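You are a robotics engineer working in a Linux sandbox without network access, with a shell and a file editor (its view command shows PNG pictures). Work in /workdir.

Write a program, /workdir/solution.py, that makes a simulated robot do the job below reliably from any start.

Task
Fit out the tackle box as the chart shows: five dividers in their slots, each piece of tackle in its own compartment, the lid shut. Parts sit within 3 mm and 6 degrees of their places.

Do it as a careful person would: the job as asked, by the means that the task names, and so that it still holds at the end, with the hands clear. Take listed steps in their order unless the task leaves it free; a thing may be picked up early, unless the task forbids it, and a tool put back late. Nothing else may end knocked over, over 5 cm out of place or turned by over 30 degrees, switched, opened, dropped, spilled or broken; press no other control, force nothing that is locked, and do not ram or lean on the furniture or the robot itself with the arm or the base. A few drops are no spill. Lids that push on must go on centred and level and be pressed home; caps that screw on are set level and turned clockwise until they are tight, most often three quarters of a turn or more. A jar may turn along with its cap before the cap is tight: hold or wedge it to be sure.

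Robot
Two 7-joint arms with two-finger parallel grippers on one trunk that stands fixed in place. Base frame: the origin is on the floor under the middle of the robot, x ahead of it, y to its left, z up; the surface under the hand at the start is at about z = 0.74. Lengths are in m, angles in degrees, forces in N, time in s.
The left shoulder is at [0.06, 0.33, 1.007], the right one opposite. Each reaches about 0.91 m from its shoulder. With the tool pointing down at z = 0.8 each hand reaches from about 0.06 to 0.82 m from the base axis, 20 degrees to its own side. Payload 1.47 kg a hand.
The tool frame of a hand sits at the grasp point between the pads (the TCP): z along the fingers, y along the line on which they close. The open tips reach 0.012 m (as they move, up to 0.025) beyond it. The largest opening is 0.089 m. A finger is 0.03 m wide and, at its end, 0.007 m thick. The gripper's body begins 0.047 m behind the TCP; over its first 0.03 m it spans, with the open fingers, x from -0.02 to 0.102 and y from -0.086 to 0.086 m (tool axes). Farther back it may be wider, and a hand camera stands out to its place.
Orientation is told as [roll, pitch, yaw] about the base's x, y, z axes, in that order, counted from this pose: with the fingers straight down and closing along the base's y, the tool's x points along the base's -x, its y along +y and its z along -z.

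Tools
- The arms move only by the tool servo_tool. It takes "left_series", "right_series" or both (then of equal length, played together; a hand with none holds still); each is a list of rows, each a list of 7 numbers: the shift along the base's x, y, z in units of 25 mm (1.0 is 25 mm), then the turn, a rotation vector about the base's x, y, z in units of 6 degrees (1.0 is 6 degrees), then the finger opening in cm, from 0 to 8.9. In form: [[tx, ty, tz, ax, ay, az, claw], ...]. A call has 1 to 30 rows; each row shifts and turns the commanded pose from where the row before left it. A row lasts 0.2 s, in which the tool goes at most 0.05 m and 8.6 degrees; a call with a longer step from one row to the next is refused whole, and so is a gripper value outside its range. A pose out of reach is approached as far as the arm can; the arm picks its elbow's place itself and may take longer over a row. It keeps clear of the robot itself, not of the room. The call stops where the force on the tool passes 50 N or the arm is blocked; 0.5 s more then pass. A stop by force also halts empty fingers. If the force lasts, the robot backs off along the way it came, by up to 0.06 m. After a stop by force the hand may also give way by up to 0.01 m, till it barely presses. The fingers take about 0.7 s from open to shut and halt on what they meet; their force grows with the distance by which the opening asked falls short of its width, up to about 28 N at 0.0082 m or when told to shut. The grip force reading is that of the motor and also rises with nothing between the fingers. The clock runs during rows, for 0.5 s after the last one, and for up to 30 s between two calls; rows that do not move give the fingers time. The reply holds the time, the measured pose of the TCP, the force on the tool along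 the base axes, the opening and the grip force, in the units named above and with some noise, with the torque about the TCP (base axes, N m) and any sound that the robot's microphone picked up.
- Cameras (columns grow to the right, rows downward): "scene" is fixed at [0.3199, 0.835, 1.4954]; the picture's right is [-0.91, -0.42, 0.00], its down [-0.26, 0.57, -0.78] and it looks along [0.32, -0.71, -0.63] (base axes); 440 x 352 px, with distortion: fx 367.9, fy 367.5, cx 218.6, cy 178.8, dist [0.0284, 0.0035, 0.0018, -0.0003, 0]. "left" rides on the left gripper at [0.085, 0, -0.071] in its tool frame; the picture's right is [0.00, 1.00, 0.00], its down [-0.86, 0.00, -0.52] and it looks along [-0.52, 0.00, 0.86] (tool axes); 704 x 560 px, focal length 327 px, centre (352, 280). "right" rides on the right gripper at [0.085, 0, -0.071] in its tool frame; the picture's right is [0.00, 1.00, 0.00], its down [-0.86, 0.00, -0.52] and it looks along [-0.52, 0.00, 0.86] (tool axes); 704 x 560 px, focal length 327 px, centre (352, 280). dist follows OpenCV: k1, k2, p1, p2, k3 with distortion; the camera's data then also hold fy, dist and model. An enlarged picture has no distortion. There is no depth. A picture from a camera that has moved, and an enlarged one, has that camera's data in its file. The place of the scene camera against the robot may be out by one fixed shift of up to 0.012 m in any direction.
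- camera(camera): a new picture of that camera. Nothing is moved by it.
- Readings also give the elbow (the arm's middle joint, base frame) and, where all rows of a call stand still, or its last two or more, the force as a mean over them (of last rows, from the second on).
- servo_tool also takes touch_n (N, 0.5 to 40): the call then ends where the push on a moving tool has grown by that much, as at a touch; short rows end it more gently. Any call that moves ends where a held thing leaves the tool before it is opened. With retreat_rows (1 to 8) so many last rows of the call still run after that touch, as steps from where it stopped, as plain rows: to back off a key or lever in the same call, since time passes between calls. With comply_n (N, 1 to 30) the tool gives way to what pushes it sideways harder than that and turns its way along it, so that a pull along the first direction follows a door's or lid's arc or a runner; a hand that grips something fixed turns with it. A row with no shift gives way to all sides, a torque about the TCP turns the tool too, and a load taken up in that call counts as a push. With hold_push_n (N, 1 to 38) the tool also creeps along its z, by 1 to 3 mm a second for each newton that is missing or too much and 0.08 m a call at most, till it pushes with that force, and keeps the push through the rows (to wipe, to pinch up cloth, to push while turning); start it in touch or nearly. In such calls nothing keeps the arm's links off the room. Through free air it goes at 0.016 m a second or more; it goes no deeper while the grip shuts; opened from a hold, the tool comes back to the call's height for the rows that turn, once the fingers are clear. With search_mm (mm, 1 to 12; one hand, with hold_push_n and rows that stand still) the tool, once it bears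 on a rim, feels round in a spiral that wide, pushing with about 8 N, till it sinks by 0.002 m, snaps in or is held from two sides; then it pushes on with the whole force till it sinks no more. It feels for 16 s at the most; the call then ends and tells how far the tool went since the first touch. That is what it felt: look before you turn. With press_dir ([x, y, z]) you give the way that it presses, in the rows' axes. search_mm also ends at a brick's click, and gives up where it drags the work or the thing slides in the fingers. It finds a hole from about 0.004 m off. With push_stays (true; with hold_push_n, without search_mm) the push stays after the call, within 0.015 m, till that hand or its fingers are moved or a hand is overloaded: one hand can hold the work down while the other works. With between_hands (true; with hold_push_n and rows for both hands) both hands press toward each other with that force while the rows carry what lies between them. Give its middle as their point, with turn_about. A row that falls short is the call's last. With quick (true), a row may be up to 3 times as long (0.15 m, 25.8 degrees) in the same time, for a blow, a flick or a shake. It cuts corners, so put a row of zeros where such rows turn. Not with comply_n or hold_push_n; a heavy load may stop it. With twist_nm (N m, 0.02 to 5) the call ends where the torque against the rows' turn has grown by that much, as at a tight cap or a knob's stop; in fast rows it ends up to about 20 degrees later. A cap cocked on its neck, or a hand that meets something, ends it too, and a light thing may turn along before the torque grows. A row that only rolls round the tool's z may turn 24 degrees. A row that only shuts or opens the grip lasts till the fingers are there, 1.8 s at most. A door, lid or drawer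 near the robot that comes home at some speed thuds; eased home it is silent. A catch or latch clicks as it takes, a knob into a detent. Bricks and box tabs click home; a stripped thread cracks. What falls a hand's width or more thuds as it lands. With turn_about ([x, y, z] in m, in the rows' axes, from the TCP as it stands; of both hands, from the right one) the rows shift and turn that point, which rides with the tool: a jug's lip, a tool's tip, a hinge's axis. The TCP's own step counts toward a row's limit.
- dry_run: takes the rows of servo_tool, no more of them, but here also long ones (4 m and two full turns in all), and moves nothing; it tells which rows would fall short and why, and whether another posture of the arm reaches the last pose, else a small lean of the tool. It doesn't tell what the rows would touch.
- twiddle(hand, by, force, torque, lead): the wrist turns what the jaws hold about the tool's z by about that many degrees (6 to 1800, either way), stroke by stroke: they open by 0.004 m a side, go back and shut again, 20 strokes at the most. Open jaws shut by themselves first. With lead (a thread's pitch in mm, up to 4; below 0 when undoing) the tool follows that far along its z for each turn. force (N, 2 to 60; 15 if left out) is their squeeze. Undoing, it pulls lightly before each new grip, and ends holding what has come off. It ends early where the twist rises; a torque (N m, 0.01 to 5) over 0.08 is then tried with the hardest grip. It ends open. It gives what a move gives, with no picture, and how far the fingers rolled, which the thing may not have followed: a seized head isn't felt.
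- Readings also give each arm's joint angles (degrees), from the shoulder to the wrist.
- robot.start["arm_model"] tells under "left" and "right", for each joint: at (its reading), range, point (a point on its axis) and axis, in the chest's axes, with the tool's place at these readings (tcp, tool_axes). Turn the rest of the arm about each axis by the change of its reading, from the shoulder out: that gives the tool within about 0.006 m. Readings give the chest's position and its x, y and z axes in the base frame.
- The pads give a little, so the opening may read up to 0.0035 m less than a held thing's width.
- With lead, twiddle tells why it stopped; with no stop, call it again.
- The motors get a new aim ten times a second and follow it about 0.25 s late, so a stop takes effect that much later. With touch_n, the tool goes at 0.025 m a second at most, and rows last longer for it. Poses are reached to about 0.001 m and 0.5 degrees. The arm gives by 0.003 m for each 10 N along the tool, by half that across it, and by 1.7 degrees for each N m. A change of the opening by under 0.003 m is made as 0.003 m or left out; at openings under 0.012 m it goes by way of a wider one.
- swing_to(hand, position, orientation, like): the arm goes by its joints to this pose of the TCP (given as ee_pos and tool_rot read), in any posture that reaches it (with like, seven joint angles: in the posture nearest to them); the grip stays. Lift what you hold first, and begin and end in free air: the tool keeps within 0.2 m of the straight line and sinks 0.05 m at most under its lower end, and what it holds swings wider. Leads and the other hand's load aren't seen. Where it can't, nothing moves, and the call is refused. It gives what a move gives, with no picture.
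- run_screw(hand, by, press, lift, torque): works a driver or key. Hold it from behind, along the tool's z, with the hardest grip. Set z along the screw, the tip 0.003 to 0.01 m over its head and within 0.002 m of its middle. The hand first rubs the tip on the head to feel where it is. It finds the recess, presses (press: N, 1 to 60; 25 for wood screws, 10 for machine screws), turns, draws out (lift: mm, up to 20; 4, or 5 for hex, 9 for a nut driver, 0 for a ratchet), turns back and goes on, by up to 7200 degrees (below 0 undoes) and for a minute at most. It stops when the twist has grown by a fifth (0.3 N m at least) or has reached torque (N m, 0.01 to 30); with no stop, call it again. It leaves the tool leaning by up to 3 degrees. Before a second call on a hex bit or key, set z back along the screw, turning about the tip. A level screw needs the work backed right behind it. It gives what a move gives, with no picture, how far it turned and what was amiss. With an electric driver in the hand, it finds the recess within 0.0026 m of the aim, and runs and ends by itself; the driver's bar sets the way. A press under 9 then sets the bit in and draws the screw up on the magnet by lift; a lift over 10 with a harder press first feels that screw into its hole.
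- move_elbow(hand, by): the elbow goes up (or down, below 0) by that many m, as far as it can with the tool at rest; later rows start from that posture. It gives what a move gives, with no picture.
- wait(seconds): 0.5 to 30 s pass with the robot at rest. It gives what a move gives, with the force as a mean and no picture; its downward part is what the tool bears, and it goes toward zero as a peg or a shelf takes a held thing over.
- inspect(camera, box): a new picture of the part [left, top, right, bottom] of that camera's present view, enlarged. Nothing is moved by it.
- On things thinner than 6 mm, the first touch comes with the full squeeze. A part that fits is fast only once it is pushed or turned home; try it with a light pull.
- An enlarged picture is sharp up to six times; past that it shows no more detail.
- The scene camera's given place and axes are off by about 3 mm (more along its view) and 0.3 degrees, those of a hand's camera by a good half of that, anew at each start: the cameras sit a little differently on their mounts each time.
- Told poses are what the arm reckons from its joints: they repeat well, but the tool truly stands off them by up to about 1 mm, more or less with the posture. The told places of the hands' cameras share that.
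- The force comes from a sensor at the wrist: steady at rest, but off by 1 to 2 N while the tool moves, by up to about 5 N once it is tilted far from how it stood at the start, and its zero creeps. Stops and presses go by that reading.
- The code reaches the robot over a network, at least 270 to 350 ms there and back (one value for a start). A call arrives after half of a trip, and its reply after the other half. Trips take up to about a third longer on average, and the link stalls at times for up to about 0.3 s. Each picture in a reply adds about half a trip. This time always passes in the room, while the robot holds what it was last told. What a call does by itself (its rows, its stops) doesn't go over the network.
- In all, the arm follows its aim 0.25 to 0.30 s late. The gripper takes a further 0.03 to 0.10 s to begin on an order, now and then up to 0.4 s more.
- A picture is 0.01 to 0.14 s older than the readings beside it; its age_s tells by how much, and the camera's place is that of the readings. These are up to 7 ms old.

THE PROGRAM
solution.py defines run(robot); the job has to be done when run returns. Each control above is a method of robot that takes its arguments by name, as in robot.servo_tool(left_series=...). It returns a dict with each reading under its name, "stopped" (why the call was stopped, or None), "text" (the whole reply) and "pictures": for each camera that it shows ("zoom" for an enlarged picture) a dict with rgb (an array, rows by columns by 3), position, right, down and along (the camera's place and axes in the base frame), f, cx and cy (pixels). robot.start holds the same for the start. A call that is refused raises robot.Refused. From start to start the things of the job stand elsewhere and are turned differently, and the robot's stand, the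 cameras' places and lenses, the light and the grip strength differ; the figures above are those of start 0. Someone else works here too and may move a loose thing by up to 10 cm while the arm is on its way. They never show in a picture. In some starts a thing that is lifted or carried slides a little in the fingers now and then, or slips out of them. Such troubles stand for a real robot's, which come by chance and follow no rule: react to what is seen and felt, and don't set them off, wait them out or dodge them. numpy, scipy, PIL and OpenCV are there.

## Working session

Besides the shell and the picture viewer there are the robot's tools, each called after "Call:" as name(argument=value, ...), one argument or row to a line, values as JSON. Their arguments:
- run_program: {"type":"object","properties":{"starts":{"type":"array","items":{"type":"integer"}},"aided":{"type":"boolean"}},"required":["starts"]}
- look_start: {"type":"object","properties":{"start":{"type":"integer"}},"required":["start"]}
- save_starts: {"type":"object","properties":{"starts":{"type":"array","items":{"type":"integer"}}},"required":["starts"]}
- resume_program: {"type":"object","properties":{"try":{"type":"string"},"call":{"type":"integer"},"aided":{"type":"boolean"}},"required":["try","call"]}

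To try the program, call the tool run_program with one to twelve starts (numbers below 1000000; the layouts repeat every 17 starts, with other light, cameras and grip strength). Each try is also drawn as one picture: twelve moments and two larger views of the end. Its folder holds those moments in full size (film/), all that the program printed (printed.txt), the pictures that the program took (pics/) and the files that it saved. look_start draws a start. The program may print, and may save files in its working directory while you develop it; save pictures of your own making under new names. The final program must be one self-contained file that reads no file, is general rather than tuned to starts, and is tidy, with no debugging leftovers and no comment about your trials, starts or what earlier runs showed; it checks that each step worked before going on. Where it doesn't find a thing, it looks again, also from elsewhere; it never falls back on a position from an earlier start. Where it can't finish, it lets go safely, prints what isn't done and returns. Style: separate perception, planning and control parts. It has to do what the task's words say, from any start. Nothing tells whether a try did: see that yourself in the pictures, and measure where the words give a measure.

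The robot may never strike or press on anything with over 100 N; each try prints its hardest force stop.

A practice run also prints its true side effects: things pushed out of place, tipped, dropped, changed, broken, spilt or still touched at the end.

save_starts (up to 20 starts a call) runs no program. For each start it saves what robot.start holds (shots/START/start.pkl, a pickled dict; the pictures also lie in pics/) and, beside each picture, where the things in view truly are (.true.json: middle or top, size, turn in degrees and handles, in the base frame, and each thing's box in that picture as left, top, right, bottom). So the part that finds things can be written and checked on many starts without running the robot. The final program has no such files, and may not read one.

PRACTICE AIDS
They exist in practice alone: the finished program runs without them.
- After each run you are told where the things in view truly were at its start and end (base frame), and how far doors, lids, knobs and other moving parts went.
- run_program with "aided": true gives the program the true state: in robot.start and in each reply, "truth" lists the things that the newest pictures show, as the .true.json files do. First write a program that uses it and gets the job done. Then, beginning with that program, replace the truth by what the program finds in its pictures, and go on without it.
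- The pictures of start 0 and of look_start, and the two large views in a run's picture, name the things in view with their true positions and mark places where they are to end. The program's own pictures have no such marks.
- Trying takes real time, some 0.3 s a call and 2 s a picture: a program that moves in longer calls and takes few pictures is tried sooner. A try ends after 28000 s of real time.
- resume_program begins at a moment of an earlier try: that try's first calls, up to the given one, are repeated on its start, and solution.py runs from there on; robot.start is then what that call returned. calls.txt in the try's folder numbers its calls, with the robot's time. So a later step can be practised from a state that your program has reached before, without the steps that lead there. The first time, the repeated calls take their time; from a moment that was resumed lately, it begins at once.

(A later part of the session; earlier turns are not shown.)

```bash
cd /workdir; cat > dev/truth.py <<'E'
import json
def truth(s):
    T={}
    for c in ['scene','left','right']:
        for i,t in enumerate(json.load(open(f'/workdir/shots/{s}/pics/000_{c}.true.json'))['things']):
            T[(t['name'],str(t.get('centre')))]=t
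    return list(T.values())
if __name__=='__main__':
  for s in range(17):
    print('---',s)
    nd=0
    for t in truth(s):
        if 'divider'==t['name'].split()[-1]:
            nd+=1
            if nd>1: continue
        print('  ',t['name'],t.get('centre'),t.get('size') if s<1 or 'board' in t['name'] or 'box' in t['name'] or 'div' in t['name'] else '',t.get('yaw'),t.get('tilt'),{a:b for a,b in t.items() if a not in('name','centre','size','yaw','tilt','foot_top_z','box')} or '')
E
python3 dev/truth.py | tail -n +14
```

```text
--- 1
   tackle box [0.592, -0.021, 0.758] [0.232, 0.165, 0.036] -90.0 0 
   yellow divider [0.565, 0.3, 0.767] [0.003, 0.05, 0.031] -90.0 0 
   green minnow lure [0.432, -0.373, 0.748]  -76.0 0 
   pink pencil lure [0.54, -0.285, 0.76]  -90.0 0 
   orange crank lure [0.53, -0.404, 0.76]  -90.0 0 
   red popper lure [0.522, -0.494, 0.748]  38.0 0 
   bell sinker [0.583, -0.405, 0.763]  -90.0 0 
   purple bead tub [0.405, -0.122, 0.751]  -123.0 0 
   white float [0.703, -0.292, 0.749]  -170.0 33 
   blue leader spool [0.68, -0.417, 0.758]  121.0 35 
   divider board [0.565, 0.22, 0.75] [0.2, 0.1, 0.02] -90.0 0 
   tackle box lid [0.727, -0.021, 0.847] None None None {'handles': [[0.777, -0.02, 0.918]], 'moves': 'turns', 'axis': [0.0, 1.0, 0.0], 'pivot': [0.676, -0.021, 0.777], 'now': 125.0, 'shut_open': [0.0, 125.0]}
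--- 2
   tackle box [0.518, 0.013, 0.758] [0.232, 0.165, 0.036] -85.0 0 
   yellow divider [0.523, 0.347, 0.767] [0.003, 0.05, 0.031] -101.0 0 
   green minnow lure [0.434, -0.44, 0.748]  11.0 0 
   pink pencil lure [0.49, -0.235, 0.76]  -90.0 0 
   orange crank lure [0.48, -0.354, 0.76]  -90.0 0 
   red popper lure [0.379, -0.087, 0.748]  -86.0 0 
   bell sinker [0.533, -0.355, 0.763]  -90.0 0 
   purple bead tub [0.43, -0.183, 0.763]  -149.0 0 
   white float [0.671, -0.182, 0.748]  26.0 19 
   blue leader spool [0.598, -0.442, 0.748]  -54.0 0 
   tackle box lid [0.652, 0.025, 0.847] None None None {'handles': [[0.702, 0.029, 0.918]], 'moves': 'turns', 'axis': [-0.08, 1.0, 0.0], 'pivot': [0.602, 0.02, 0.777], 'now': 125.0, 'shut_open': [0.0, 125.0]}
   divider board [0.508, 0.269, 0.75] [0.2, 0.1, 0.02] -101.0 0 
--- 3
   tackle box [0.54, 0.051, 0.758] [0.232, 0.165, 0.036] -77.0 0 
   yellow divider [0.514, 0.399, 0.767] [0.003, 0.05, 0.031] -85.0 0 
   green minnow lure [0.646, -0.149, 0.748]  -78.0 0 
   pink pencil lure [0.49, -0.185, 0.76]  -90.0 0 
   orange crank lure [0.48, -0.304, 0.76]  -90.0 0 
   red popper lure [0.414, -0.217, 0.76]  -168.0 0 
   bell sinker [0.533, -0.305, 0.763]  -90.0 0 
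   purple bead tub [0.655, -0.228, 0.751]  74.0 0 
   white float [0.372, -0.096, 0.748]  59.0 19 
   blue leader spool [0.633, -0.306, 0.757]  167.0 28 
   tackle board [0.515, -0.235, 0.75] [0.23, 0.22, 0.019] -90.0 0 
   tackle box lid [0.671, 0.08, 0.847] None None None {'handles': [[0.721, 0.091, 0.918]], 'moves': 'turns', 'axis': [-0.22, 0.98, 0.0], 'pivot': [0.623, 0.069, 0.777], 'now': 125.0, 'shut_open': [0.0, 125.0]}
--- 4
   tackle box [0.533, 0.057, 0.758] [0.232, 0.165, 0.036] -84.0 0 
   yellow divider [0.515, 0.396, 0.767] [0.003, 0.05, 0.031] -103.0 0 
   green minnow lure [0.459, -0.401, 0.748]  147.0 0 
   pink pencil lure [0.49, -0.185, 0.76]  -90.0 0 
   orange crank lure [0.48, -0.304, 0.76]  -90.0 0 
   red popper lure [0.381, -0.097, 0.748]  -162.0 0 
   bell sinker [0.533, -0.305, 0.763]  -90.0 0 
   purple bead tub [0.585, -0.088, 0.753]  -180.0 86 
   white float [0.589, -0.193, 0.76]  -65.0 19 
   blue leader spool [0.663, -0.143, 0.748]  -11.0 0 
   tackle board [0.515, -0.235, 0.75] [0.23, 0.22, 0.019] -90.0 0 
   tackle box lid [0.667, 0.071, 0.847] None None None {'handles': [[0.717, 0.076, 0.918]], 'moves': 'turns', 'axis': [-0.11, 0.99, 0.0], 'pivot': [0.617, 0.066, 0.777], 'now': 125.0, 'shut_open': [0.0, 125.0]}
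--- 5
   tackle box [0.492, 0.032, 0.758] [0.232, 0.165, 0.036] -88.0 0 
   yellow divider [0.441, 0.376, 0.767] [0.003, 0.05, 0.031] -65.0 0 
   green minnow lure [0.367, -0.247, 0.76]  93.0 0 
   pink pencil lure [0.44, -0.185, 0.76]  -90.0 0 
   orange crank lure [0.43, -0.304, 0.76]  -90.0 0 
   red popper lure [0.345, -0.351, 0.758]  -6.0 14 
   bell sinker [0.483, -0.305, 0.763]  -90.0 0 
   purple bead tub [0.516, -0.396, 0.751]  0.0 0 
   white float [0.554, -0.316, 0.76]  60.0 9 
   blue leader spool [0.353, -0.074, 0.748]  -169.0 0 
   tackle box lid [0.627, 0.037, 0.847] None None None {'handles': [[0.677, 0.038, 0.918]], 'moves': 'turns', 'axis': [-0.03, 1.0, 0.0], 'pivot': [0.577, 0.035, 0.777], 'now': 125.0, 'shut_open': [0.0, 125.0]}
   tackle board [0.465, -0.235, 0.75] [0.23, 0.22, 0.019] -90.0 0 
--- 6
   tackle box [0.619, -0.033, 0.758] [0.232, 0.165, 0.036] -103.0 0 
   yellow divider [0.615, 0.3, 0.767] [0.003, 0.05, 0.031] -90.0 0 
   green minnow lure [0.466, -0.295, 0.748]  48.0 0 
   pink pencil lure [0.59, -0.285, 0.76]  -90.0 0 
   orange crank lure [0.58, -0.404, 0.76]  -90.0 0 
   red popper lure [0.787, -0.246, 0.748]  145.0 0 
   bell sinker [0.633, -0.405, 0.763]  -90.0 0 
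   purple bead tub [0.524, -0.481, 0.753]  10.0 86 
   white float [0.72, -0.282, 0.76]  90.0 19 
   blue leader spool [0.58, -0.484, 0.748]  -54.0 0 
   tackle box lid [0.75, -0.064, 0.847] None None None {'handles': [[0.799, -0.075, 0.918]], 'moves': 'turns', 'axis': [0.23, 0.97, 0.0], 'pivot': [0.701, -0.052, 0.777], 'now': 125.0, 'shut_open': [0.0, 125.0]}
   divider board [0.615, 0.22, 0.75] [0.2, 0.1, 0.02] -90.0 0 
--- 7
   tackle box [0.539, -0.085, 0.758] [0.232, 0.165, 0.036] -88.0 0 
   yellow divider [0.56, 0.242, 0.767] [0.003, 0.05, 0.031] -107.0 0 
   green minnow lure [0.408, -0.071, 0.748]  75.0 0 
   pink pencil lure [0.49, -0.335, 0.76]  -90.0 0 
   orange crank lure [0.48, -0.454, 0.76]  -90.0 0 
   red popper lure [0.697, -0.265, 0.748]  74.0 0 
   bell sinker [0.533, -0.455, 0.763]  -90.0 0 
   purple bead tub [0.362, -0.337, 0.751]  -42.0 0 
   white float [0.409, -0.254, 0.748]  4.0 19 
   blue leader spool [0.644, -0.415, 0.754]  34.0 18 
   divider board [0.536, 0.165, 0.75] [0.2, 0.1, 0.02] -107.0 0 
   tackle box lid [0.673, -0.08, 0.847] None None None {'handles': [[0.724, -0.078, 0.918]], 'moves': 'turns', 'axis': [-0.04, 1.0, 0.0], 'pivot': [0.623, -0.082, 0.777], 'now': 125.0, 'shut_open': [0.0, 125.0]}
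--- 8
   tackle box [0.623, -0.016, 0.758] [0.232, 0.165, 0.036] -89.0 0 
   yellow divider [0.603, 0.299, 0.767] [0.003, 0.05, 0.031] -91.0 0 
   green minnow lure [0.513, -0.265, 0.76]  -79.0 0 
   pink pencil lure [0.59, -0.285, 0.76]  -90.0 0 
   orange crank lure [0.58, -0.404, 0.76]  -90.0 0 
   red popper lure [0.479, -0.083, 0.748]  19.0 0 
   bell sinker [0.633, -0.405, 0.763]  -90.0 0 
   purple bead tub [0.463, -0.46, 0.751]  123.0 0 
   white float [0.697, -0.477, 0.748]  -146.0 19 
   blue leader spool [0.764, -0.367, 0.748]  70.0 0 
   divider board [0.603, 0.219, 0.75] [0.2, 0.1, 0.02] -91.0 0 
   tackle board [0.615, -0.335, 0.75] [0.23, 0.22, 0.019] -90.0 0 
--- 9
   tackle box [0.645, -0.085, 0.758] [0.232, 0.165, 0.036] -101.0 0 
   yellow divider [0.615, 0.25, 0.767] [0.003, 0.05, 0.031] -90.0 0 
   green minnow lure [0.458, -0.174, 0.748]  -73.0 0 
   pink pencil lure [0.621, -0.336, 0.76]  -97.0 0 
   orange crank lure [0.597, -0.453, 0.76]  -97.0 0 
   red popper lure [0.733, -0.396, 0.76]  159.0 0 
   bell sinker [0.65, -0.46, 0.763]  -97.0 0 
   purple bead tub [0.456, -0.518, 0.751]  144.0 0 
   white float [0.503, -0.426, 0.751]  -175.0 21 
   blue leader spool [0.465, -0.267, 0.748]  -164.0 0 
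   divider board [0.615, 0.17, 0.75] [0.2, 0.1, 0.02] -90.0 0 
   tackle board [0.64, -0.388, 0.75] [0.23, 0.22, 0.019] -97.0 0 
--- 10
   tackle box [0.481, -0.006, 0.758] [0.232, 0.165, 0.036] -93.0 0 
   yellow divider [0.467, 0.344, 0.767] [0.003, 0.05, 0.031] -96.0 0 
   green minnow lure [0.293, -0.26, 0.748]  103.0 0 
   pink pencil lure [0.44, -0.235, 0.76]  -90.0 0 
   orange crank lure [0.43, -0.354, 0.76]  -90.0 0 
   red popper lure [0.438, -0.441, 0.748]  -60.0 0 
   bell sinker [0.483, -0.355, 0.763]  -90.0 0 
   purple bead tub [0.592, -0.297, 0.751]  -78.0 0 
   white float [0.615, -0.413, 0.748]  64.0 19 
   blue leader spool [0.598, -0.178, 0.748]  121.0 0 
   tackle box lid [0.615, -0.014, 0.847] None None None {'handles': [[0.666, -0.017, 0.918]], 'moves': 'turns', 'axis': [0.06, 1.0, 0.0], 'pivot': [0.565, -0.011, 0.777], 'now': 125.0, 'shut_open': [0.0, 125.0]}
   tackle board [0.465, -0.285, 0.75] [0.23, 0.22, 0.019] -90.0 0 
--- 11
   tackle box [0.638, -0.003, 0.758] [0.232, 0.165, 0.036] -93.0 0 
   yellow divider [0.605, 0.333, 0.767] [0.003, 0.05, 0.031] -91.0 0 
   green minnow lure [0.463, -0.209, 0.748]  131.0 0 
   pink pencil lure [0.614, -0.234, 0.76]  -96.0 0 
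   orange crank lure [0.591, -0.351, 0.76]  -96.0 0 
   red popper lure [0.763, -0.297, 0.748]  -96.0 0 
   bell sinker [0.644, -0.358, 0.763]  -96.0 0 
   purple bead tub [0.448, -0.291, 0.751]  -151.0 0 
   white float [0.486, -0.133, 0.748]  177.0 19 
   blue leader spool [0.736, -0.415, 0.758]  115.0 31 
   tackle board [0.633, -0.286, 0.75] [0.23, 0.22, 0.019] -96.0 0 
   tackle box lid [0.772, -0.009, 0.847] None None None {'handles': [[0.822, -0.012, 0.918]], 'moves': 'turns', 'axis': [0.05, 1.0, 0.0], 'pivot': [0.722, -0.007, 0.777], 'now': 125.0, 'shut_open': [0.0, 125.0]}
--- 12
   tackle box [0.57, 0.017, 0.758] [0.232, 0.165, 0.036] -93.0 0 
   yellow divider [0.566, 0.338, 0.767] [0.003, 0.05, 0.031] -92.0 0 
   green minnow lure [0.723, -0.165, 0.748]  -32.0 0 
   pink pencil lure [0.54, -0.235, 0.76]  -90.0 0 
   orange crank lure [0.53, -0.354, 0.76]  -90.0 0 
   red popper lure [0.709, -0.313, 0.748]  81.0 0 
   bell sinker [0.583, -0.355, 0.763]  -90.0 0 
   purple bead tub [0.411, -0.241, 0.751]  105.0 180 
   white float [0.434, -0.383, 0.751]  -175.0 11 
   blue leader spool [0.624, -0.426, 0.748]  40.0 0 
   divider board [0.563, 0.258, 0.75] [0.2, 0.1, 0.02] -92.0 0 
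   tackle box lid [0.705, 0.01, 0.847] None None None {'handles': [[0.755, 0.007, 0.918]], 'moves': 'turns', 'axis': [0.05, 1.0, 0.0], 'pivot': [0.654, 0.013, 0.777], 'now': 125.0, 'shut_open': [0.0, 125.0]}
--- 13
   tackle box [0.635, 0.07, 0.758] [0.232, 0.165, 0.036] -99.0 0 
   yellow divider [0.624, 0.396, 0.767] [0.003, 0.05, 0.031] -89.0 0 
   green minnow lure [0.473, -0.232, 0.748]  -120.0 0 
   pink pencil lure [0.588, -0.162, 0.76]  -89.0 0 
   orange crank lure [0.579, -0.281, 0.76]  -89.0 0 
   red popper lure [0.456, -0.044, 0.748]  119.0 0 
   bell sinker [0.632, -0.281, 0.763]  -89.0 0 
   purple bead tub [0.702, -0.224, 0.763]  -108.0 0 
   white float [0.709, -0.352, 0.748]  -145.0 19 
   blue leader spool [0.518, -0.333, 0.758]  172.0 33 
   tackle board [0.614, -0.212, 0.75] [0.23, 0.22, 0.019] -89.0 0 
   tackle box lid [0.768, 0.05, 0.847] None None None {'handles': [[0.818, 0.042, 0.918]], 'moves': 'turns', 'axis': [0.15, 0.99, 0.0], 'pivot': [0.718, 0.057, 0.777], 'now': 125.0, 'shut_open': [0.0, 125.0]}
--- 14
   tackle box [0.541, 0.023, 0.758] [0.232, 0.165, 0.036] -83.0 0 
   yellow divider [0.539, 0.348, 0.767] [0.003, 0.05, 0.031] -96.0 0 
   green minnow lure [0.621, -0.241, 0.76]  101.0 0 
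   pink pencil lure [0.49, -0.235, 0.76]  -90.0 0 
   orange crank lure [0.48, -0.354, 0.76]  -90.0 0 
   red popper lure [0.372, -0.103, 0.748]  8.0 0 
   bell sinker [0.533, -0.355, 0.763]  -90.0 0 
   purple bead tub [0.656, -0.33, 0.751]  122.0 0 
   white float [0.471, -0.47, 0.748]  83.0 19 
   blue leader spool [0.691, -0.153, 0.748]  -3.0 0 
   tackle board [0.515, -0.285, 0.75] [0.23, 0.22, 0.019] -90.0 0 
   tackle box lid [0.675, 0.038, 0.847] None None None {'handles': [[0.725, 0.044, 0.918]], 'moves': 'turns', 'axis': [-0.11, 0.99, 0.0], 'pivot': [0.625, 0.032, 0.777], 'now': 125.0, 'shut_open': [0.0, 125.0]}
--- 15
   tackle box [0.631, -0.041, 0.758] [0.232, 0.165, 0.036] -110.0 0 
   yellow divider [0.615, 0.3, 0.767] [0.003, 0.05, 0.031] -90.0 0 
   green minnow lure [0.479, -0.428, 0.748]  -90.0 0 
   pink pencil lure [0.59, -0.285, 0.76]  -90.0 0 
   orange crank lure [0.58, -0.404, 0.76]  -90.0 0 
   red popper lure [0.746, -0.366, 0.748]  95.0 0 
   bell sinker [0.633, -0.405, 0.763]  -90.0 0 
   purple bead tub [0.464, -0.145, 0.751]  -125.0 0 
   white float [0.776, -0.233, 0.748]  -29.0 19 
   blue leader spool [0.53, -0.335, 0.76]  -128.0 0 
   tackle board [0.615, -0.335, 0.75] [0.23, 0.22, 0.019] -90.0 0 
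   tackle box lid [0.758, -0.087, 0.847] None None None {'handles': [[0.805, -0.105, 0.918]], 'moves': 'turns', 'axis': [0.34, 0.94, 0.0], 'pivot': [0.711, -0.07, 0.777], 'now': 125.0, 'shut_open': [0.0, 125.0]}
--- 16
   tackle box [0.593, -0.033, 0.758] [0.232, 0.165, 0.036] -89.0 0 
   yellow divider [0.534, 0.339, 0.767] [0.003, 0.05, 0.031] -80.0 0 
   green minnow lure [0.689, -0.442, 0.748]  4.0 0 
   pink pencil lure [0.54, -0.235, 0.76]  -90.0 0 
   orange crank lure [0.53, -0.354, 0.76]  -90.0 0 
   red popper lure [0.615, -0.212, 0.762]  -117.0 2 
   bell sinker [0.583, -0.355, 0.763]  -90.0 0 
   purple bead tub [0.459, -0.088, 0.751]  39.0 0 
   white float [0.749, -0.36, 0.748]  135.0 19 
   blue leader spool [0.459, -0.374, 0.76]  -92.0 0 
   tackle board [0.565, -0.285, 0.75] [0.23, 0.22, 0.019] -90.0 0 
   divider board [0.547, 0.26, 0.75] [0.2, 0.1, 0.02] -80.0 0 
```

View /workdir/dev/m_left0.png

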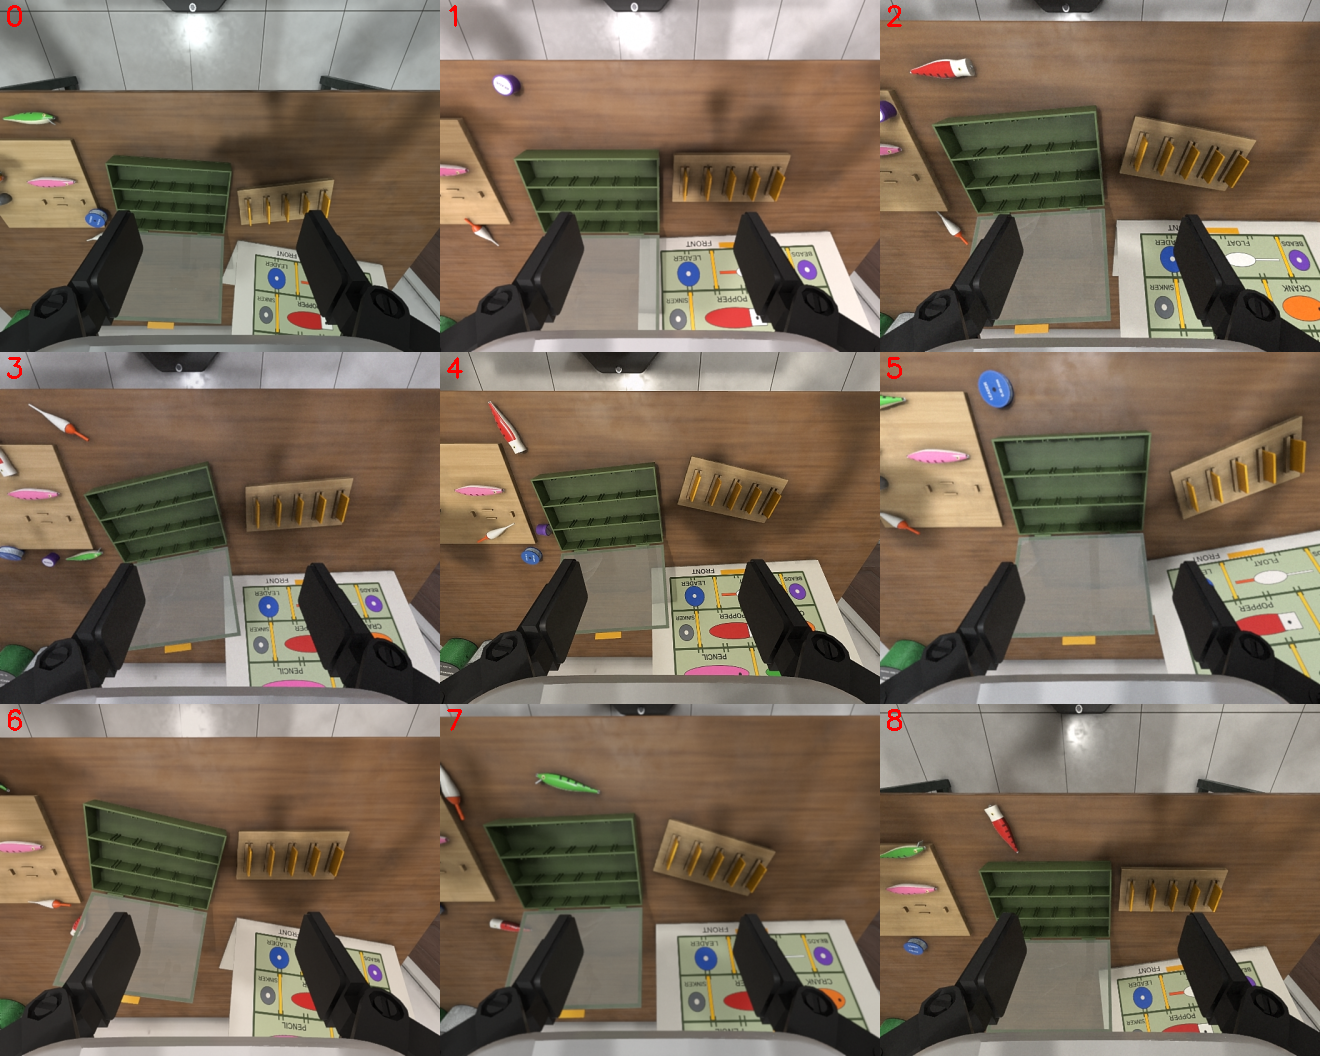

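View /workdir/dev/m_scene0.png

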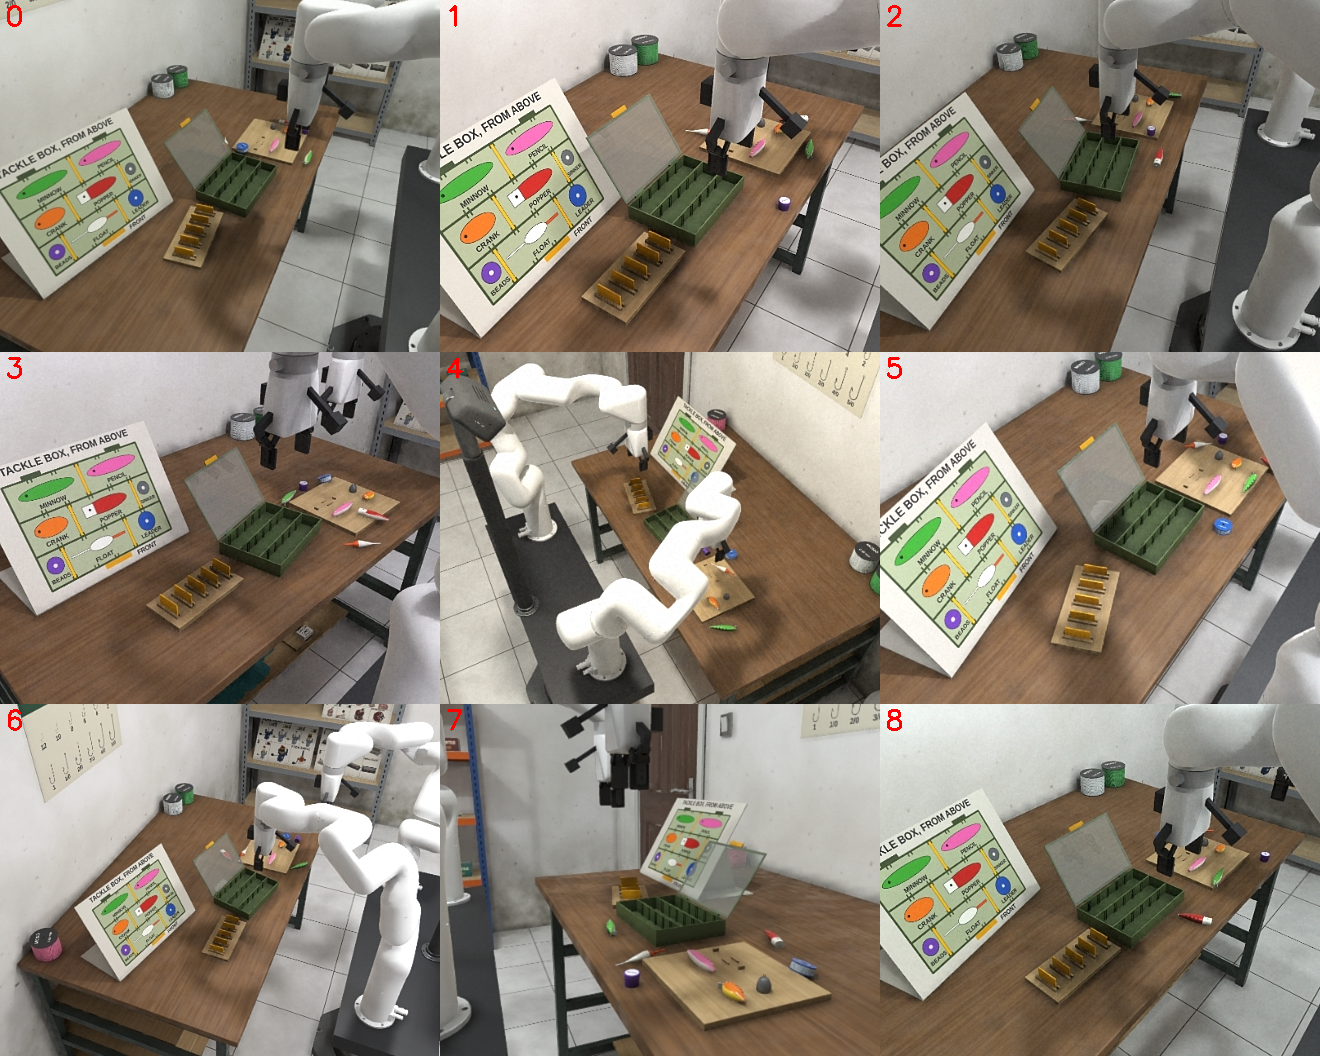

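View /workdir/dev/m_scene1.png

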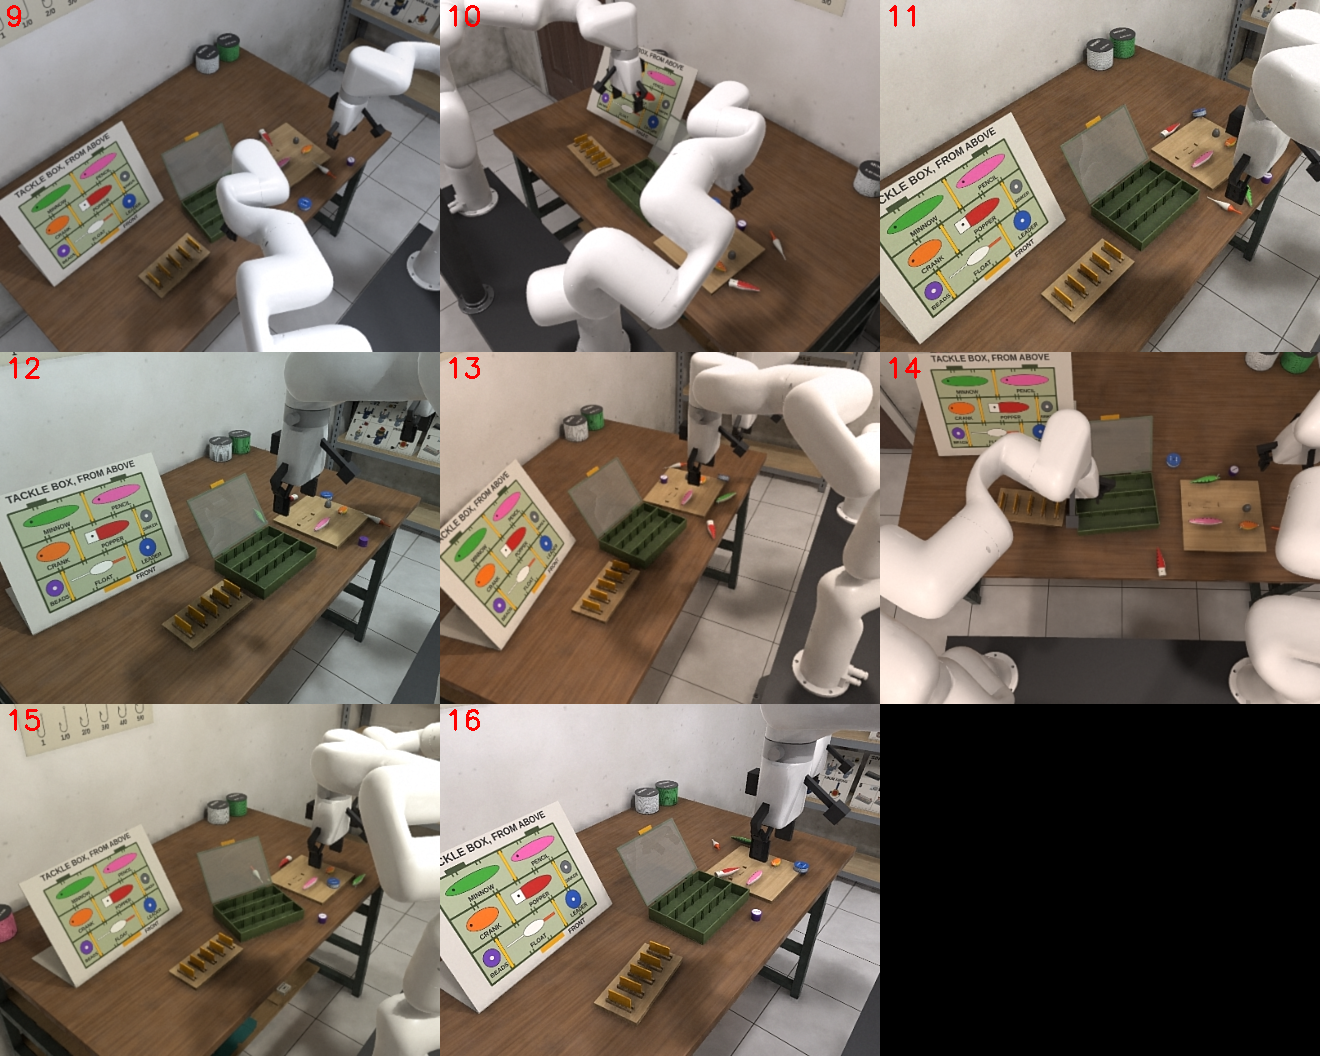

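View /workdir/dev/m_right0.png

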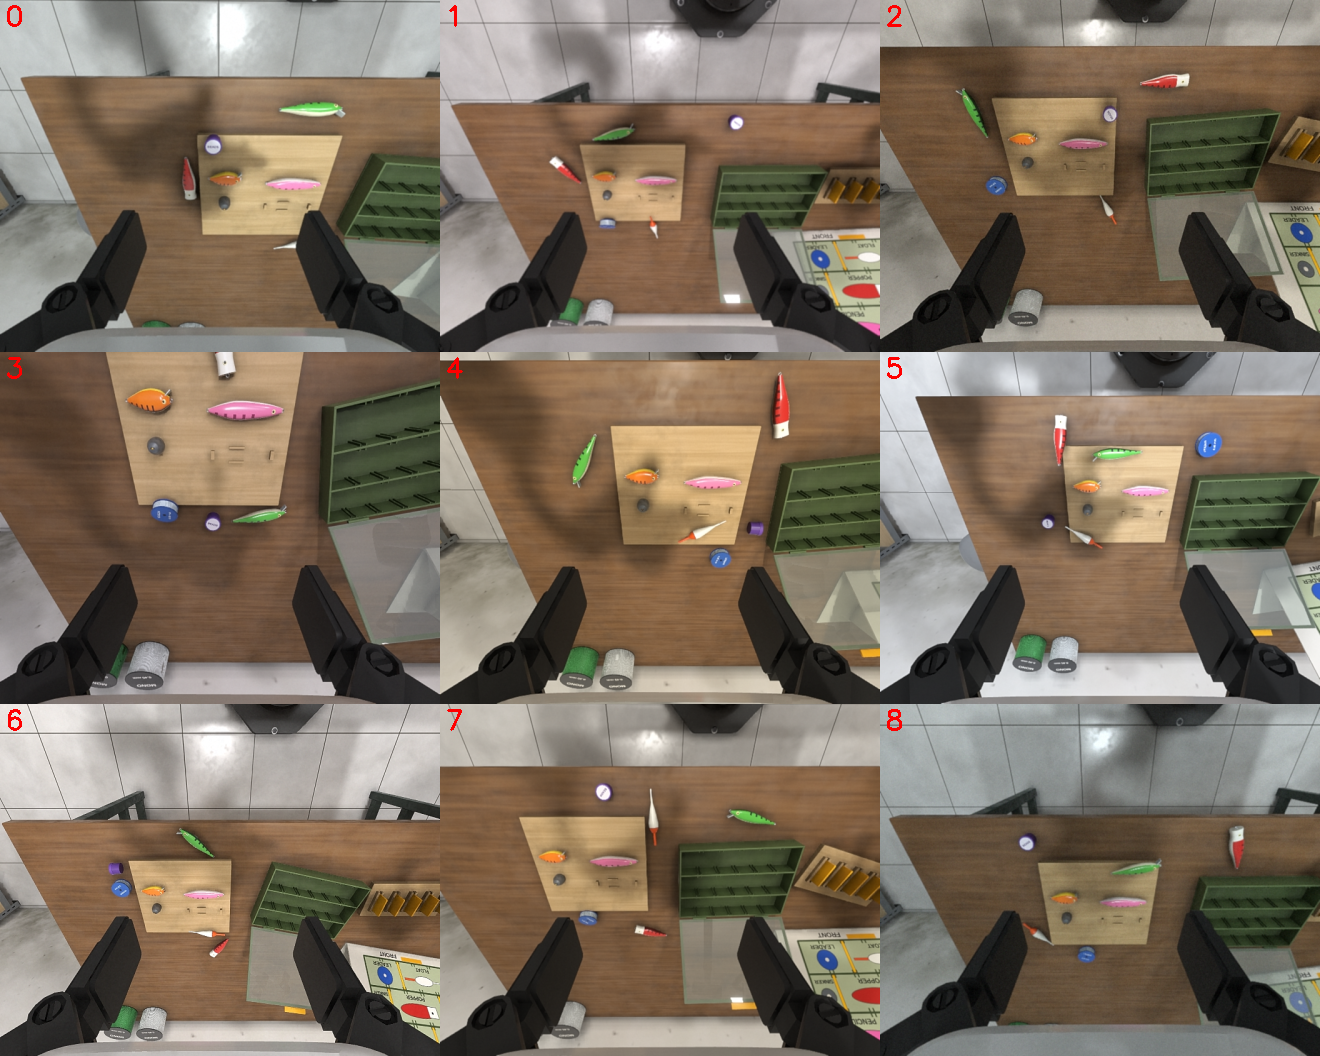

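```bash
cd /workdir; cat > dev/base.py <<'E'
import numpy as np, pickle, time
from scipy.spatial.transform import Rotation as Rot
R0=np.diag([-1.,1,-1])
def rpy(r,p,y): return Rot.from_euler('xyz',[r,p,y],degrees=True).as_matrix()@R0
class H:
    def __init__(s,robot):
        s.r=robot; s.last=robot.start; s.n=0
        s.gap={'left':8.9,'right':8.9}
    def pose(s,h):
        return np.array(s.last[h+'_ee_pos']), rpy(*s.last[h+'_tool_rot'])
    def move(s,h,p,R=None,gap=None,v=0.04,**kw):
        p0,Ra=s.pose(h)
        if R is None: R=Ra
        if gap is not None: s.gap[h]=gap
        d=np.array(p)-p0; w=Rot.from_matrix(R@Ra.T).as_rotvec(degrees=True)
        n=int(max(1,np.ceil(np.linalg.norm(d)/v),np.ceil(np.linalg.norm(w)/8)))
        rows=[[*(d/n/0.025),*(w/n/6),s.gap[h]]]*n
        rows=[list(map(float,r)) for r in rows]
        t=time.time()
        s.last=s.r.servo_tool(**{h+'_series':rows},**kw)
        print('move',h,np.round(p,4),'->',s.last[h+'_ee_pos'],s.last[h+'_tool_rot'],s.last['stopped'],s.last[h+'_ft_force'],s.last[h+'_finger_gap'],list(s.last.get('pictures',{})),round(time.time()-t,2))
        return s.last
    def shot(s,h,name,box=None):
        r=s.r.camera(camera=h) if box is None else s.r.inspect(camera=h,box=box)
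        pickle.dump(r,open(name+'.pkl','wb'))
        return r
E
cat dev/base.py > solution.py; cat >> solution.py <<'E'
def run(robot):
    h=H(robot)
    print(robot.start.get('truth'))
    # start 5: box 0.492,0.032
    r=h.move('left',[0.50,0.30,1.0],rpy(0,-25,0)); print(r['text']); print(r.keys())
    r=h.shot('left','chart'); print(r['text']); print(r.keys())
    h.move('left',[0.47,0.29,0.87],rpy(0,0,0))
    h.shot('left','div1')
    h.move('left',[0.42,0.29,0.85],rpy(0,0,60))
    h.shot('left','div2')
    h.move('left',[0.50,0.03,0.88],rpy(0,0,0))
    h.shot('left','box1')
    h.move('left',[0.50,0.03,0.88],rpy(0,25,0))
    h.shot('left','box2')
    r=h.shot('left','box2z',[252,100,452,260]); print(r['text'])
    h.move('left',[0.50,0.03,0.83],rpy(0,0,0))
    h.shot('left','box3')
    h.move('left',[0.49,0.03,0.86],rpy(0,0,-90),gap=3)
    h.shot('left','box4')
    h.move('left',[0.40,0.03,0.86],rpy(0,0,0),gap=3)
    h.shot('left','box5')
    h.move('left',[0.35,0.1,0.9],rpy(0,0,0),gap=0.3)
    h.move('right',[0.35,-0.12,0.9],rpy(0,-50,90))
    h.shot('right','grip1')
    h.move('left',[0.35,0.1,0.9],rpy(0,0,-90),gap=3)
    h.shot('right','grip2')
    h.move('left',[0.35,0.1,0.9],rpy(0,0,-90),gap=8.9)
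    h.shot('right','grip3')
    h.move('right',[0.40,-0.25,0.88],rpy(0,0,0))
    h.shot('right','t1')
    h.move('right',[0.50,-0.3,0.85],rpy(0,0,0))
    h.shot('right','t2')
E
```

```text
(no output)
```

Call:
run_program(
  starts=[5],
  aided=true,
)

```text
start 5: the program ran to its end; ended at 39 s after 28 calls; force stops 0; side effects: none; picture: runs/003_start5/film.png
truly, at the start (base frame, m): tackle box middle [0.492, 0.032, 0.758], turned -88.0 degrees; yellow divider middle [0.441, 0.376, 0.767], turned -65.0 degrees; yellow divider middle [0.457, 0.339, 0.767], turned -65.0 degrees; yellow divider middle [0.474, 0.303, 0.767], turned -65.0 degrees; yellow divider middle [0.49, 0.267, 0.767], turned -65.0 degrees; yellow divider middle [0.507, 0.23, 0.767], turned -65.0 degrees; green minnow lure middle [0.367, -0.247, 0.76], turned 93.0 degrees; pink pencil lure middle [0.44, -0.185, 0.76], turned -90.0 degrees; orange crank lure middle [0.43, -0.304, 0.76], turned -90.0 degrees; red popper lure middle [0.345, -0.351, 0.758], turned -6.0 degrees; bell sinker middle [0.483, -0.305, 0.763], turned -90.0 degrees; purple bead tub middle [0.516, -0.396, 0.751], turned 0.0 degrees; white float middle [0.554, -0.316, 0.76], turned 60.0 degrees; blue leader spool middle [0.353, -0.074, 0.748], turned -169.0 degrees; tackle box lid middle [0.627, 0.037, 0.847], turned to 125.0 degrees (shut 0.0, open 125.0); tackle board middle [0.465, -0.235, 0.75], turned -90.0 degrees
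truly, at the end (base frame, m): tackle box middle [0.492, 0.032, 0.758], turned -88.0 degrees; yellow divider middle [0.441, 0.376, 0.767], turned -65.0 degrees; yellow divider middle [0.49, 0.267, 0.767], turned -65.0 degrees; yellow divider middle [0.507, 0.23, 0.767], turned -65.0 degrees; green minnow lure middle [0.367, -0.247, 0.76], turned 93.0 degrees; pink pencil lure middle [0.44, -0.185, 0.76], turned -90.0 degrees; orange crank lure middle [0.43, -0.304, 0.76], turned -90.0 degrees; red popper lure middle [0.345, -0.351, 0.758], turned -6.0 degrees; bell sinker middle [0.483, -0.305, 0.763], turned -90.0 degrees; purple bead tub middle [0.516, -0.396, 0.751], turned 0.0 degrees; white float middle [0.554, -0.316, 0.76], turned 60.0 degrees; blue leader spool middle [0.353, -0.074, 0.748], turned -169.0 degrees; tackle board middle [0.465, -0.235, 0.75], turned -90.0 degrees; divider board middle [0.474, 0.303, 0.75], turned -65.0 degrees; tackle box lid middle [0.627, 0.037, 0.847], turned to 125.0 degrees (shut 0.0, open 125.0)
truly, parts that move: tackle box lid turns from 0 (shut) to 125 (open) degrees: 125 at the start, 125 to 125 on the way, 125 at the end
, 35.4, -167.3]
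left_elbow: [-0.0041, 0.3619, 1.296]
right_ee_pos: [0.371, -0.2765, 1.0909]
right_tool_rot: [0.0, 0.0, 0.0]
right_ft_force: [-0.1, -0.1, 0.3]
right_ft_torque: [0.01, -0.02, 0.0]
right_finger_gap: 0.0888
right_grip_force: 0.1
right_joint angles: [72.9, -46.9, -39.3, 123.4, -27.7, 95.4, -139.1]
right_elbow: [0.0371, -0.5181, 1.2369]
left joints allow a turn about the tool's z of: [40.0, -360.0]
chest position: [0.0001, -0.0002, 1.007]
chest axes: [[1.0, 0.0001, 0.0], [-0.0001, 1.0, 0.0001], [0.0, -0.0001, 1.0]]
dict_keys(['stopped', 'text', 't', 'left_ee_pos', 'left_tool_rot', 'left_ft_force', 'left_ft_torque', 'left_finger_gap', 'left_grip_force', 'left_joint angles', 'left_elbow', 'right_ee_pos', 'right_tool_rot', 'right_ft_force', 'right_ft_torque', 'right_finger_gap', 'right_grip_force', 'right_joint angles', 'right_elbow', "left joints allow a turn about the tool's z of", 'chest position', 'chest axes', 'truth', 'pictures'])
taken
dict_keys(['stopped', 'text', 'taken', 'truth', 'pictures'])
move left [0.47 0.29 0.87] -> [0.4701, 0.2904, 0.8701] [0.3, -0.1, 0.1] None [0.1, 0.0, 0.2] 0.0888 [] 0.44
move left [0.42 0.29 0.85] -> [0.4197, 0.2892, 0.8508] [-0.1, -0.2, 60.0] None [0.0, 0.0, -0.1] 0.0888 [] 0.59
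move left [0.5  0.03 0.88] -> [0.4996, 0.0304, 0.8798] [0.2, 0.2, 0.0] None [-0.4, 0.2, -0.3] 0.0888 [] 0.62
move left [0.5  0.03 0.88] -> [0.4996, 0.0297, 0.88] [-0.2, 25.2, -0.2] None [0.3, 1.2, 0.6] 0.0888 [] 0.43
3.50 times; it has an f, cx and cy of its own
move left [0.5  0.03 0.83] -> [0.5007, 0.031, 0.8297] [0.1, -0.1, 0.1] None [-0.3, -0.2, 0.2] 0.0888 [] 0.48
move left [0.49 0.03 0.86] -> [0.4916, 0.0298, 0.8557] [-0.1, -0.2, -75.2] None [0.2, -0.5, -0.3] 0.0296 [] 1.0
move left [0.4  0.03 0.86] -> [0.399, 0.0297, 0.859] [0.1, 0.0, 0.0] None [0.0, 0.1, -0.1] 0.0296 [] 0.72
move left [0.35 0.1  0.9 ] -> [0.3503, 0.0997, 0.8996] [-0.1, -0.1, -0.1] None [-0.1, 0.1, 0.1] 0.0037 [] 0.48
move right [ 0.35 -0.12  0.9 ] -> [0.3555, -0.1594, 0.9493] [10.0, -37.9, 61.5] None [0.5, -0.6, 2.5] 0.0888 [] 1.04
move left [0.35 0.1  0.9 ] -> [0.3508, 0.0999, 0.9] [0.1, 0.0, -89.9] None [0.3, -0.5, 0.1] 0.0296 [] 0.79
move left [0.35 0.1  0.9 ] -> [0.3498, 0.099, 0.9005] [0.0, 0.0, -89.8] None [0.2, -0.1, -0.1] 0.0888 [] 0.27
move right [ 0.4  -0.25  0.88] -> [0.4007, -0.25, 0.8799] [0.1, 0.1, 0.0] None [-0.4, 0.3, -0.3] 0.0888 [] 0.68
move right [ 0.5  -0.3   0.85] -> [0.5, -0.2999, 0.8494] [0.1, 0.1, 0.1] None [0.0, 0.2, 0.0] 0.0888 [] 0.42
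```

```bash
cd /workdir; ls runs/003_start5 runs/003_start5/*/; cat runs/003_start5/calls.txt | cut -c1-200 | head -40; head -c 1500 runs/003_start5/printed.txt; python3 - <<'E'
import pickle
r=pickle.load(open('/workdir/runs/003_start5/chart.pkl','rb'))
print({k:v for k,v in r.items() if k not in('pictures','truth')}, {k:v for k,v in r['pictures']['left'].items() if k!='rgb'})
E
```

```text
runs/003_start5:
box1.pkl
box2.pkl
box2z.pkl
box3.pkl
box4.pkl
box5.pkl
calls.txt
chart.pkl
div1.pkl
div2.pkl
film
film.png
grip1.pkl
grip2.pkl
grip3.pkl
pics
printed.txt
solution.py
t1.pkl
t2.pkl

runs/003_start5/film/:
00_0s.png
01_7s.png
02_7s.png
03_12s.png
04_19s.png
05_19s.png
06_24s.png
07_24s.png
08_31s.png
09_37s.png
10_37s.png
11_39s.png

runs/003_start5/pics/:
000_left.json
000_left.png
000_right.json
000_right.png
000_scene.json
000_scene.png
002_left.json
002_left.png
004_left.json
004_left.png
007_left.json
007_left.png
009_left.json
009_left.png
012_left.json
012_left.png
013_zoom.json
013_zoom.png
015_left.json
015_left.png
018_left.json
018_left.png
020_left.json
020_left.png
024_right.json
024_right.png
027_right.json
027_right.png
029_right.json
029_right.png
031_right.json
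031_right.png
034_right.json
034_right.png
1 1.9 s servo_tool
2 2.3 s camera
3 4.1 s servo_tool
4 4.5 s camera
5 7.1 s servo_tool
6 7.5 s camera
7 10.2 s servo_tool
8 10.6 s camera
9 12.4 s servo_tool
10 12.8 s camera
11 13.3 s inspect
12 15.3 s servo_tool
13 15.6 s camera
14 19.1 s servo_tool
15 19.4 s camera
16 22.5 s servo_tool
17 22.8 s camera
18 24.5 s servo_tool
19 27.5 s servo_tool
20 27.9 s camera
21 31.4 s servo_tool
22 31.8 s camera
23 33.0 s servo_tool
24 33.4 s camera
25 36.4 s servo_tool
26 36.8 s camera
27 38.6 s servo_tool
28 38.9 s camera
[{'name': 'tackle box', 'centre': [0.492, 0.032, 0.758], 'size': [0.232, 0.165, 0.036], 'yaw': -88.0, 'tilt': 0, 'foot_top_z': [0.74, 0.776]}, {'name': 'yellow divider', 'centre': [0.441, 0.376, 0.767], 'size': [0.003, 0.05, 0.031], 'yaw': -65.0, 'tilt': 0, 'foot_top_z': [0.752, 0.783]}, {'name': 'yellow divider', 'centre': [0.457, 0.339, 0.767], 'size': [0.003, 0.05, 0.031], 'yaw': -65.0, 'tilt': 0, 'foot_top_z': [0.752, 0.783]}, {'name': 'yellow divider', 'centre': [0.474, 0.303, 0.767], 'size': [0.003, 0.05, 0.031], 'yaw': -65.0, 'tilt': 0, 'foot_top_z': [0.752, 0.783]}, {'name': 'yellow divider', 'centre': [0.49, 0.267, 0.767], 'size': [0.003, 0.05, 0.031], 'yaw': -65.0, 'tilt': 0, 'foot_top_z': [0.752, 0.783]}, {'name': 'yellow divider', 'centre': [0.507, 0.23, 0.767], 'size': [0.003, 0.05, 0.031], 'yaw': -65.0, 'tilt': 0, 'foot_top_z': [0.752, 0.783]}, {'name': 'green minnow lure', 'centre': [0.367, -0.247, 0.76], 'size': [0.09, 0.021, 0.016], 'yaw': 93.0, 'tilt': 0, 'foot_top_z': [0.752, 0.768]}, {'name': 'pink pencil lure', 'centre': [0.44, -0.185, 0.76], 'size': [0.092, 0.021, 0.016], 'yaw': -90.0, 'tilt': 0, 'foot_top_z': [0.752, 0.768]}, {'name': 'orange crank lure', 'centre': [0.43, -0.304, 0.76], 'size': [0.054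, 0.025, 0.016], 'yaw': -90.0, 'tilt': 0, 'foot_top_z': [0.752, 0.768]}, {'name': 'red popper lure', 'centre': [0.345, -0.351, 0.758], 'size': [0.08, 0.023, 0.016], 'yaw': -6.0, 'tilt': 14, 'foot_top_z': [0.74, 0.776]}, {'name': 'bell sinker', 'centre': [0.{'stopped': None, 'text': 'taken', 'taken': ''} {'position': array([0.3928, 0.2989, 1.0285]), 'right': array([ 4.2e-03,  1.0e+00, -2.0e-04]), 'down': array([ 0.5568, -0.0021,  0.8307]), 'along': array([ 0.8306, -0.0036, -0.5568]), 'f': 326.9, 'cx': 352.0, 'cy': 280.0, 'age_s': 0.055}
```

View /workdir/runs/003_start5/film.png

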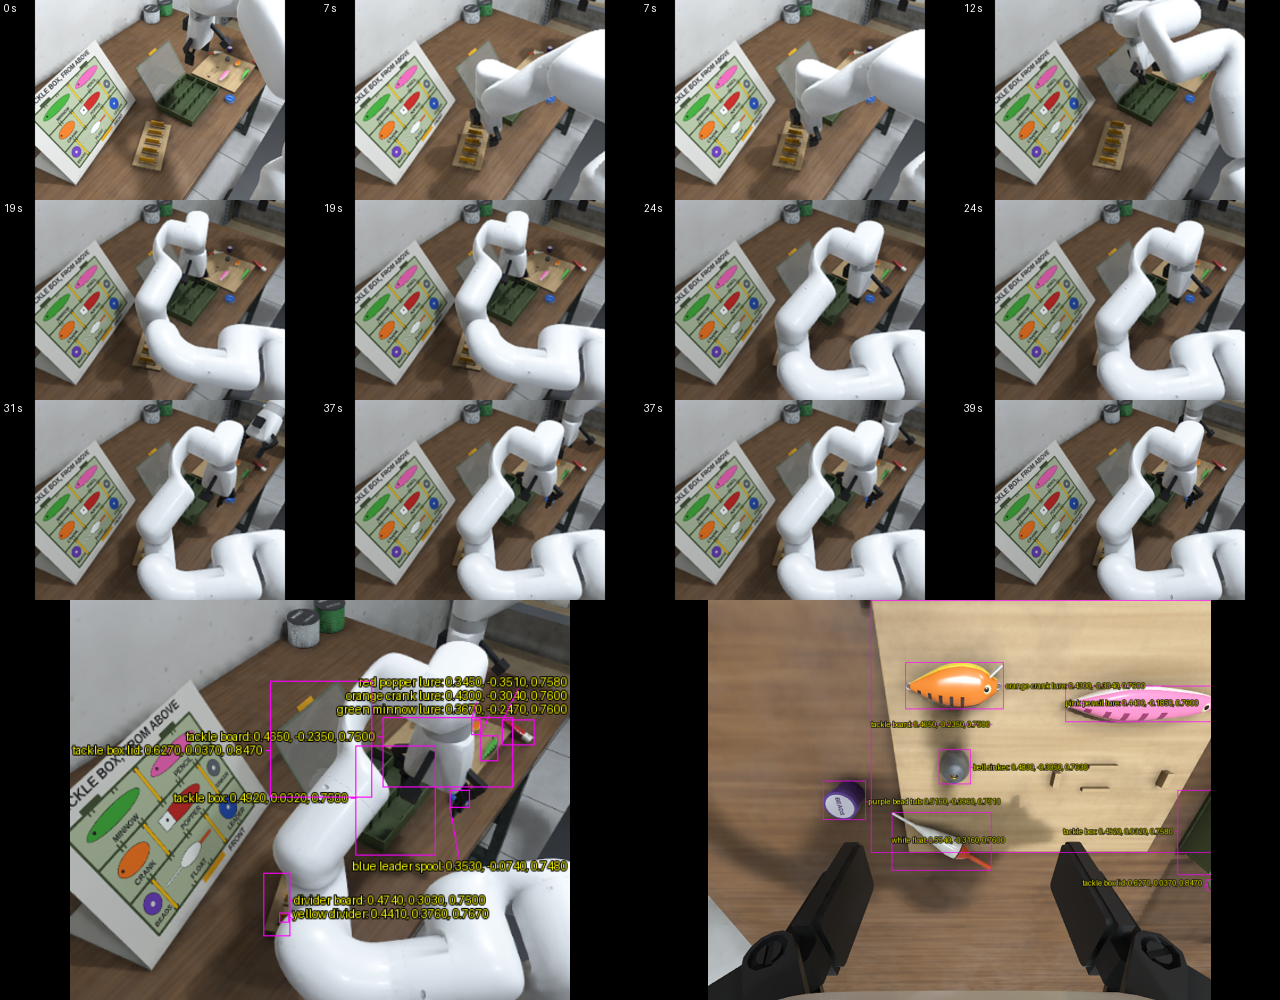

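```bash
cd /workdir; cat > dev/tile.py <<'E'
import sys,cv2,numpy as np
# tile.py out cols scale files...
out=sys.argv[1]; cols=int(sys.argv[2]); sc=float(sys.argv[3]); ims=[]
for f in sys.argv[4:]:
    im=cv2.imread(f); im=cv2.resize(im,(int(704*sc),int(560*sc)),interpolation=cv2.INTER_AREA if sc<1 else cv2.INTER_CUBIC)
    cv2.putText(im,f.split('/')[-1][:-4],(5,18),0,0.55,(0,255,255),1); ims.append(im)
while len(ims)%cols: ims.append(np.zeros_like(ims[0]))
cv2.imwrite(out,np.vstack([np.hstack(ims[i:i+cols]) for i in range(0,len(ims),cols)]))
E
P=runs/003_start5/pics; python3 dev/tile.py dev/a.png 2 1 $P/002_left.png $P/004_left.png $P/007_left.png $P/009_left.png;  python3 dev/tile.py dev/b.png 2 1 $P/012_left.png $P/013_zoom.png $P/015_left.png $P/018_left.png; python3 dev/tile.py dev/c.png 2 1 $P/024_right.png $P/027_right.png $P/029_right.png $P/031_right.png
```

```text
(no output)
```

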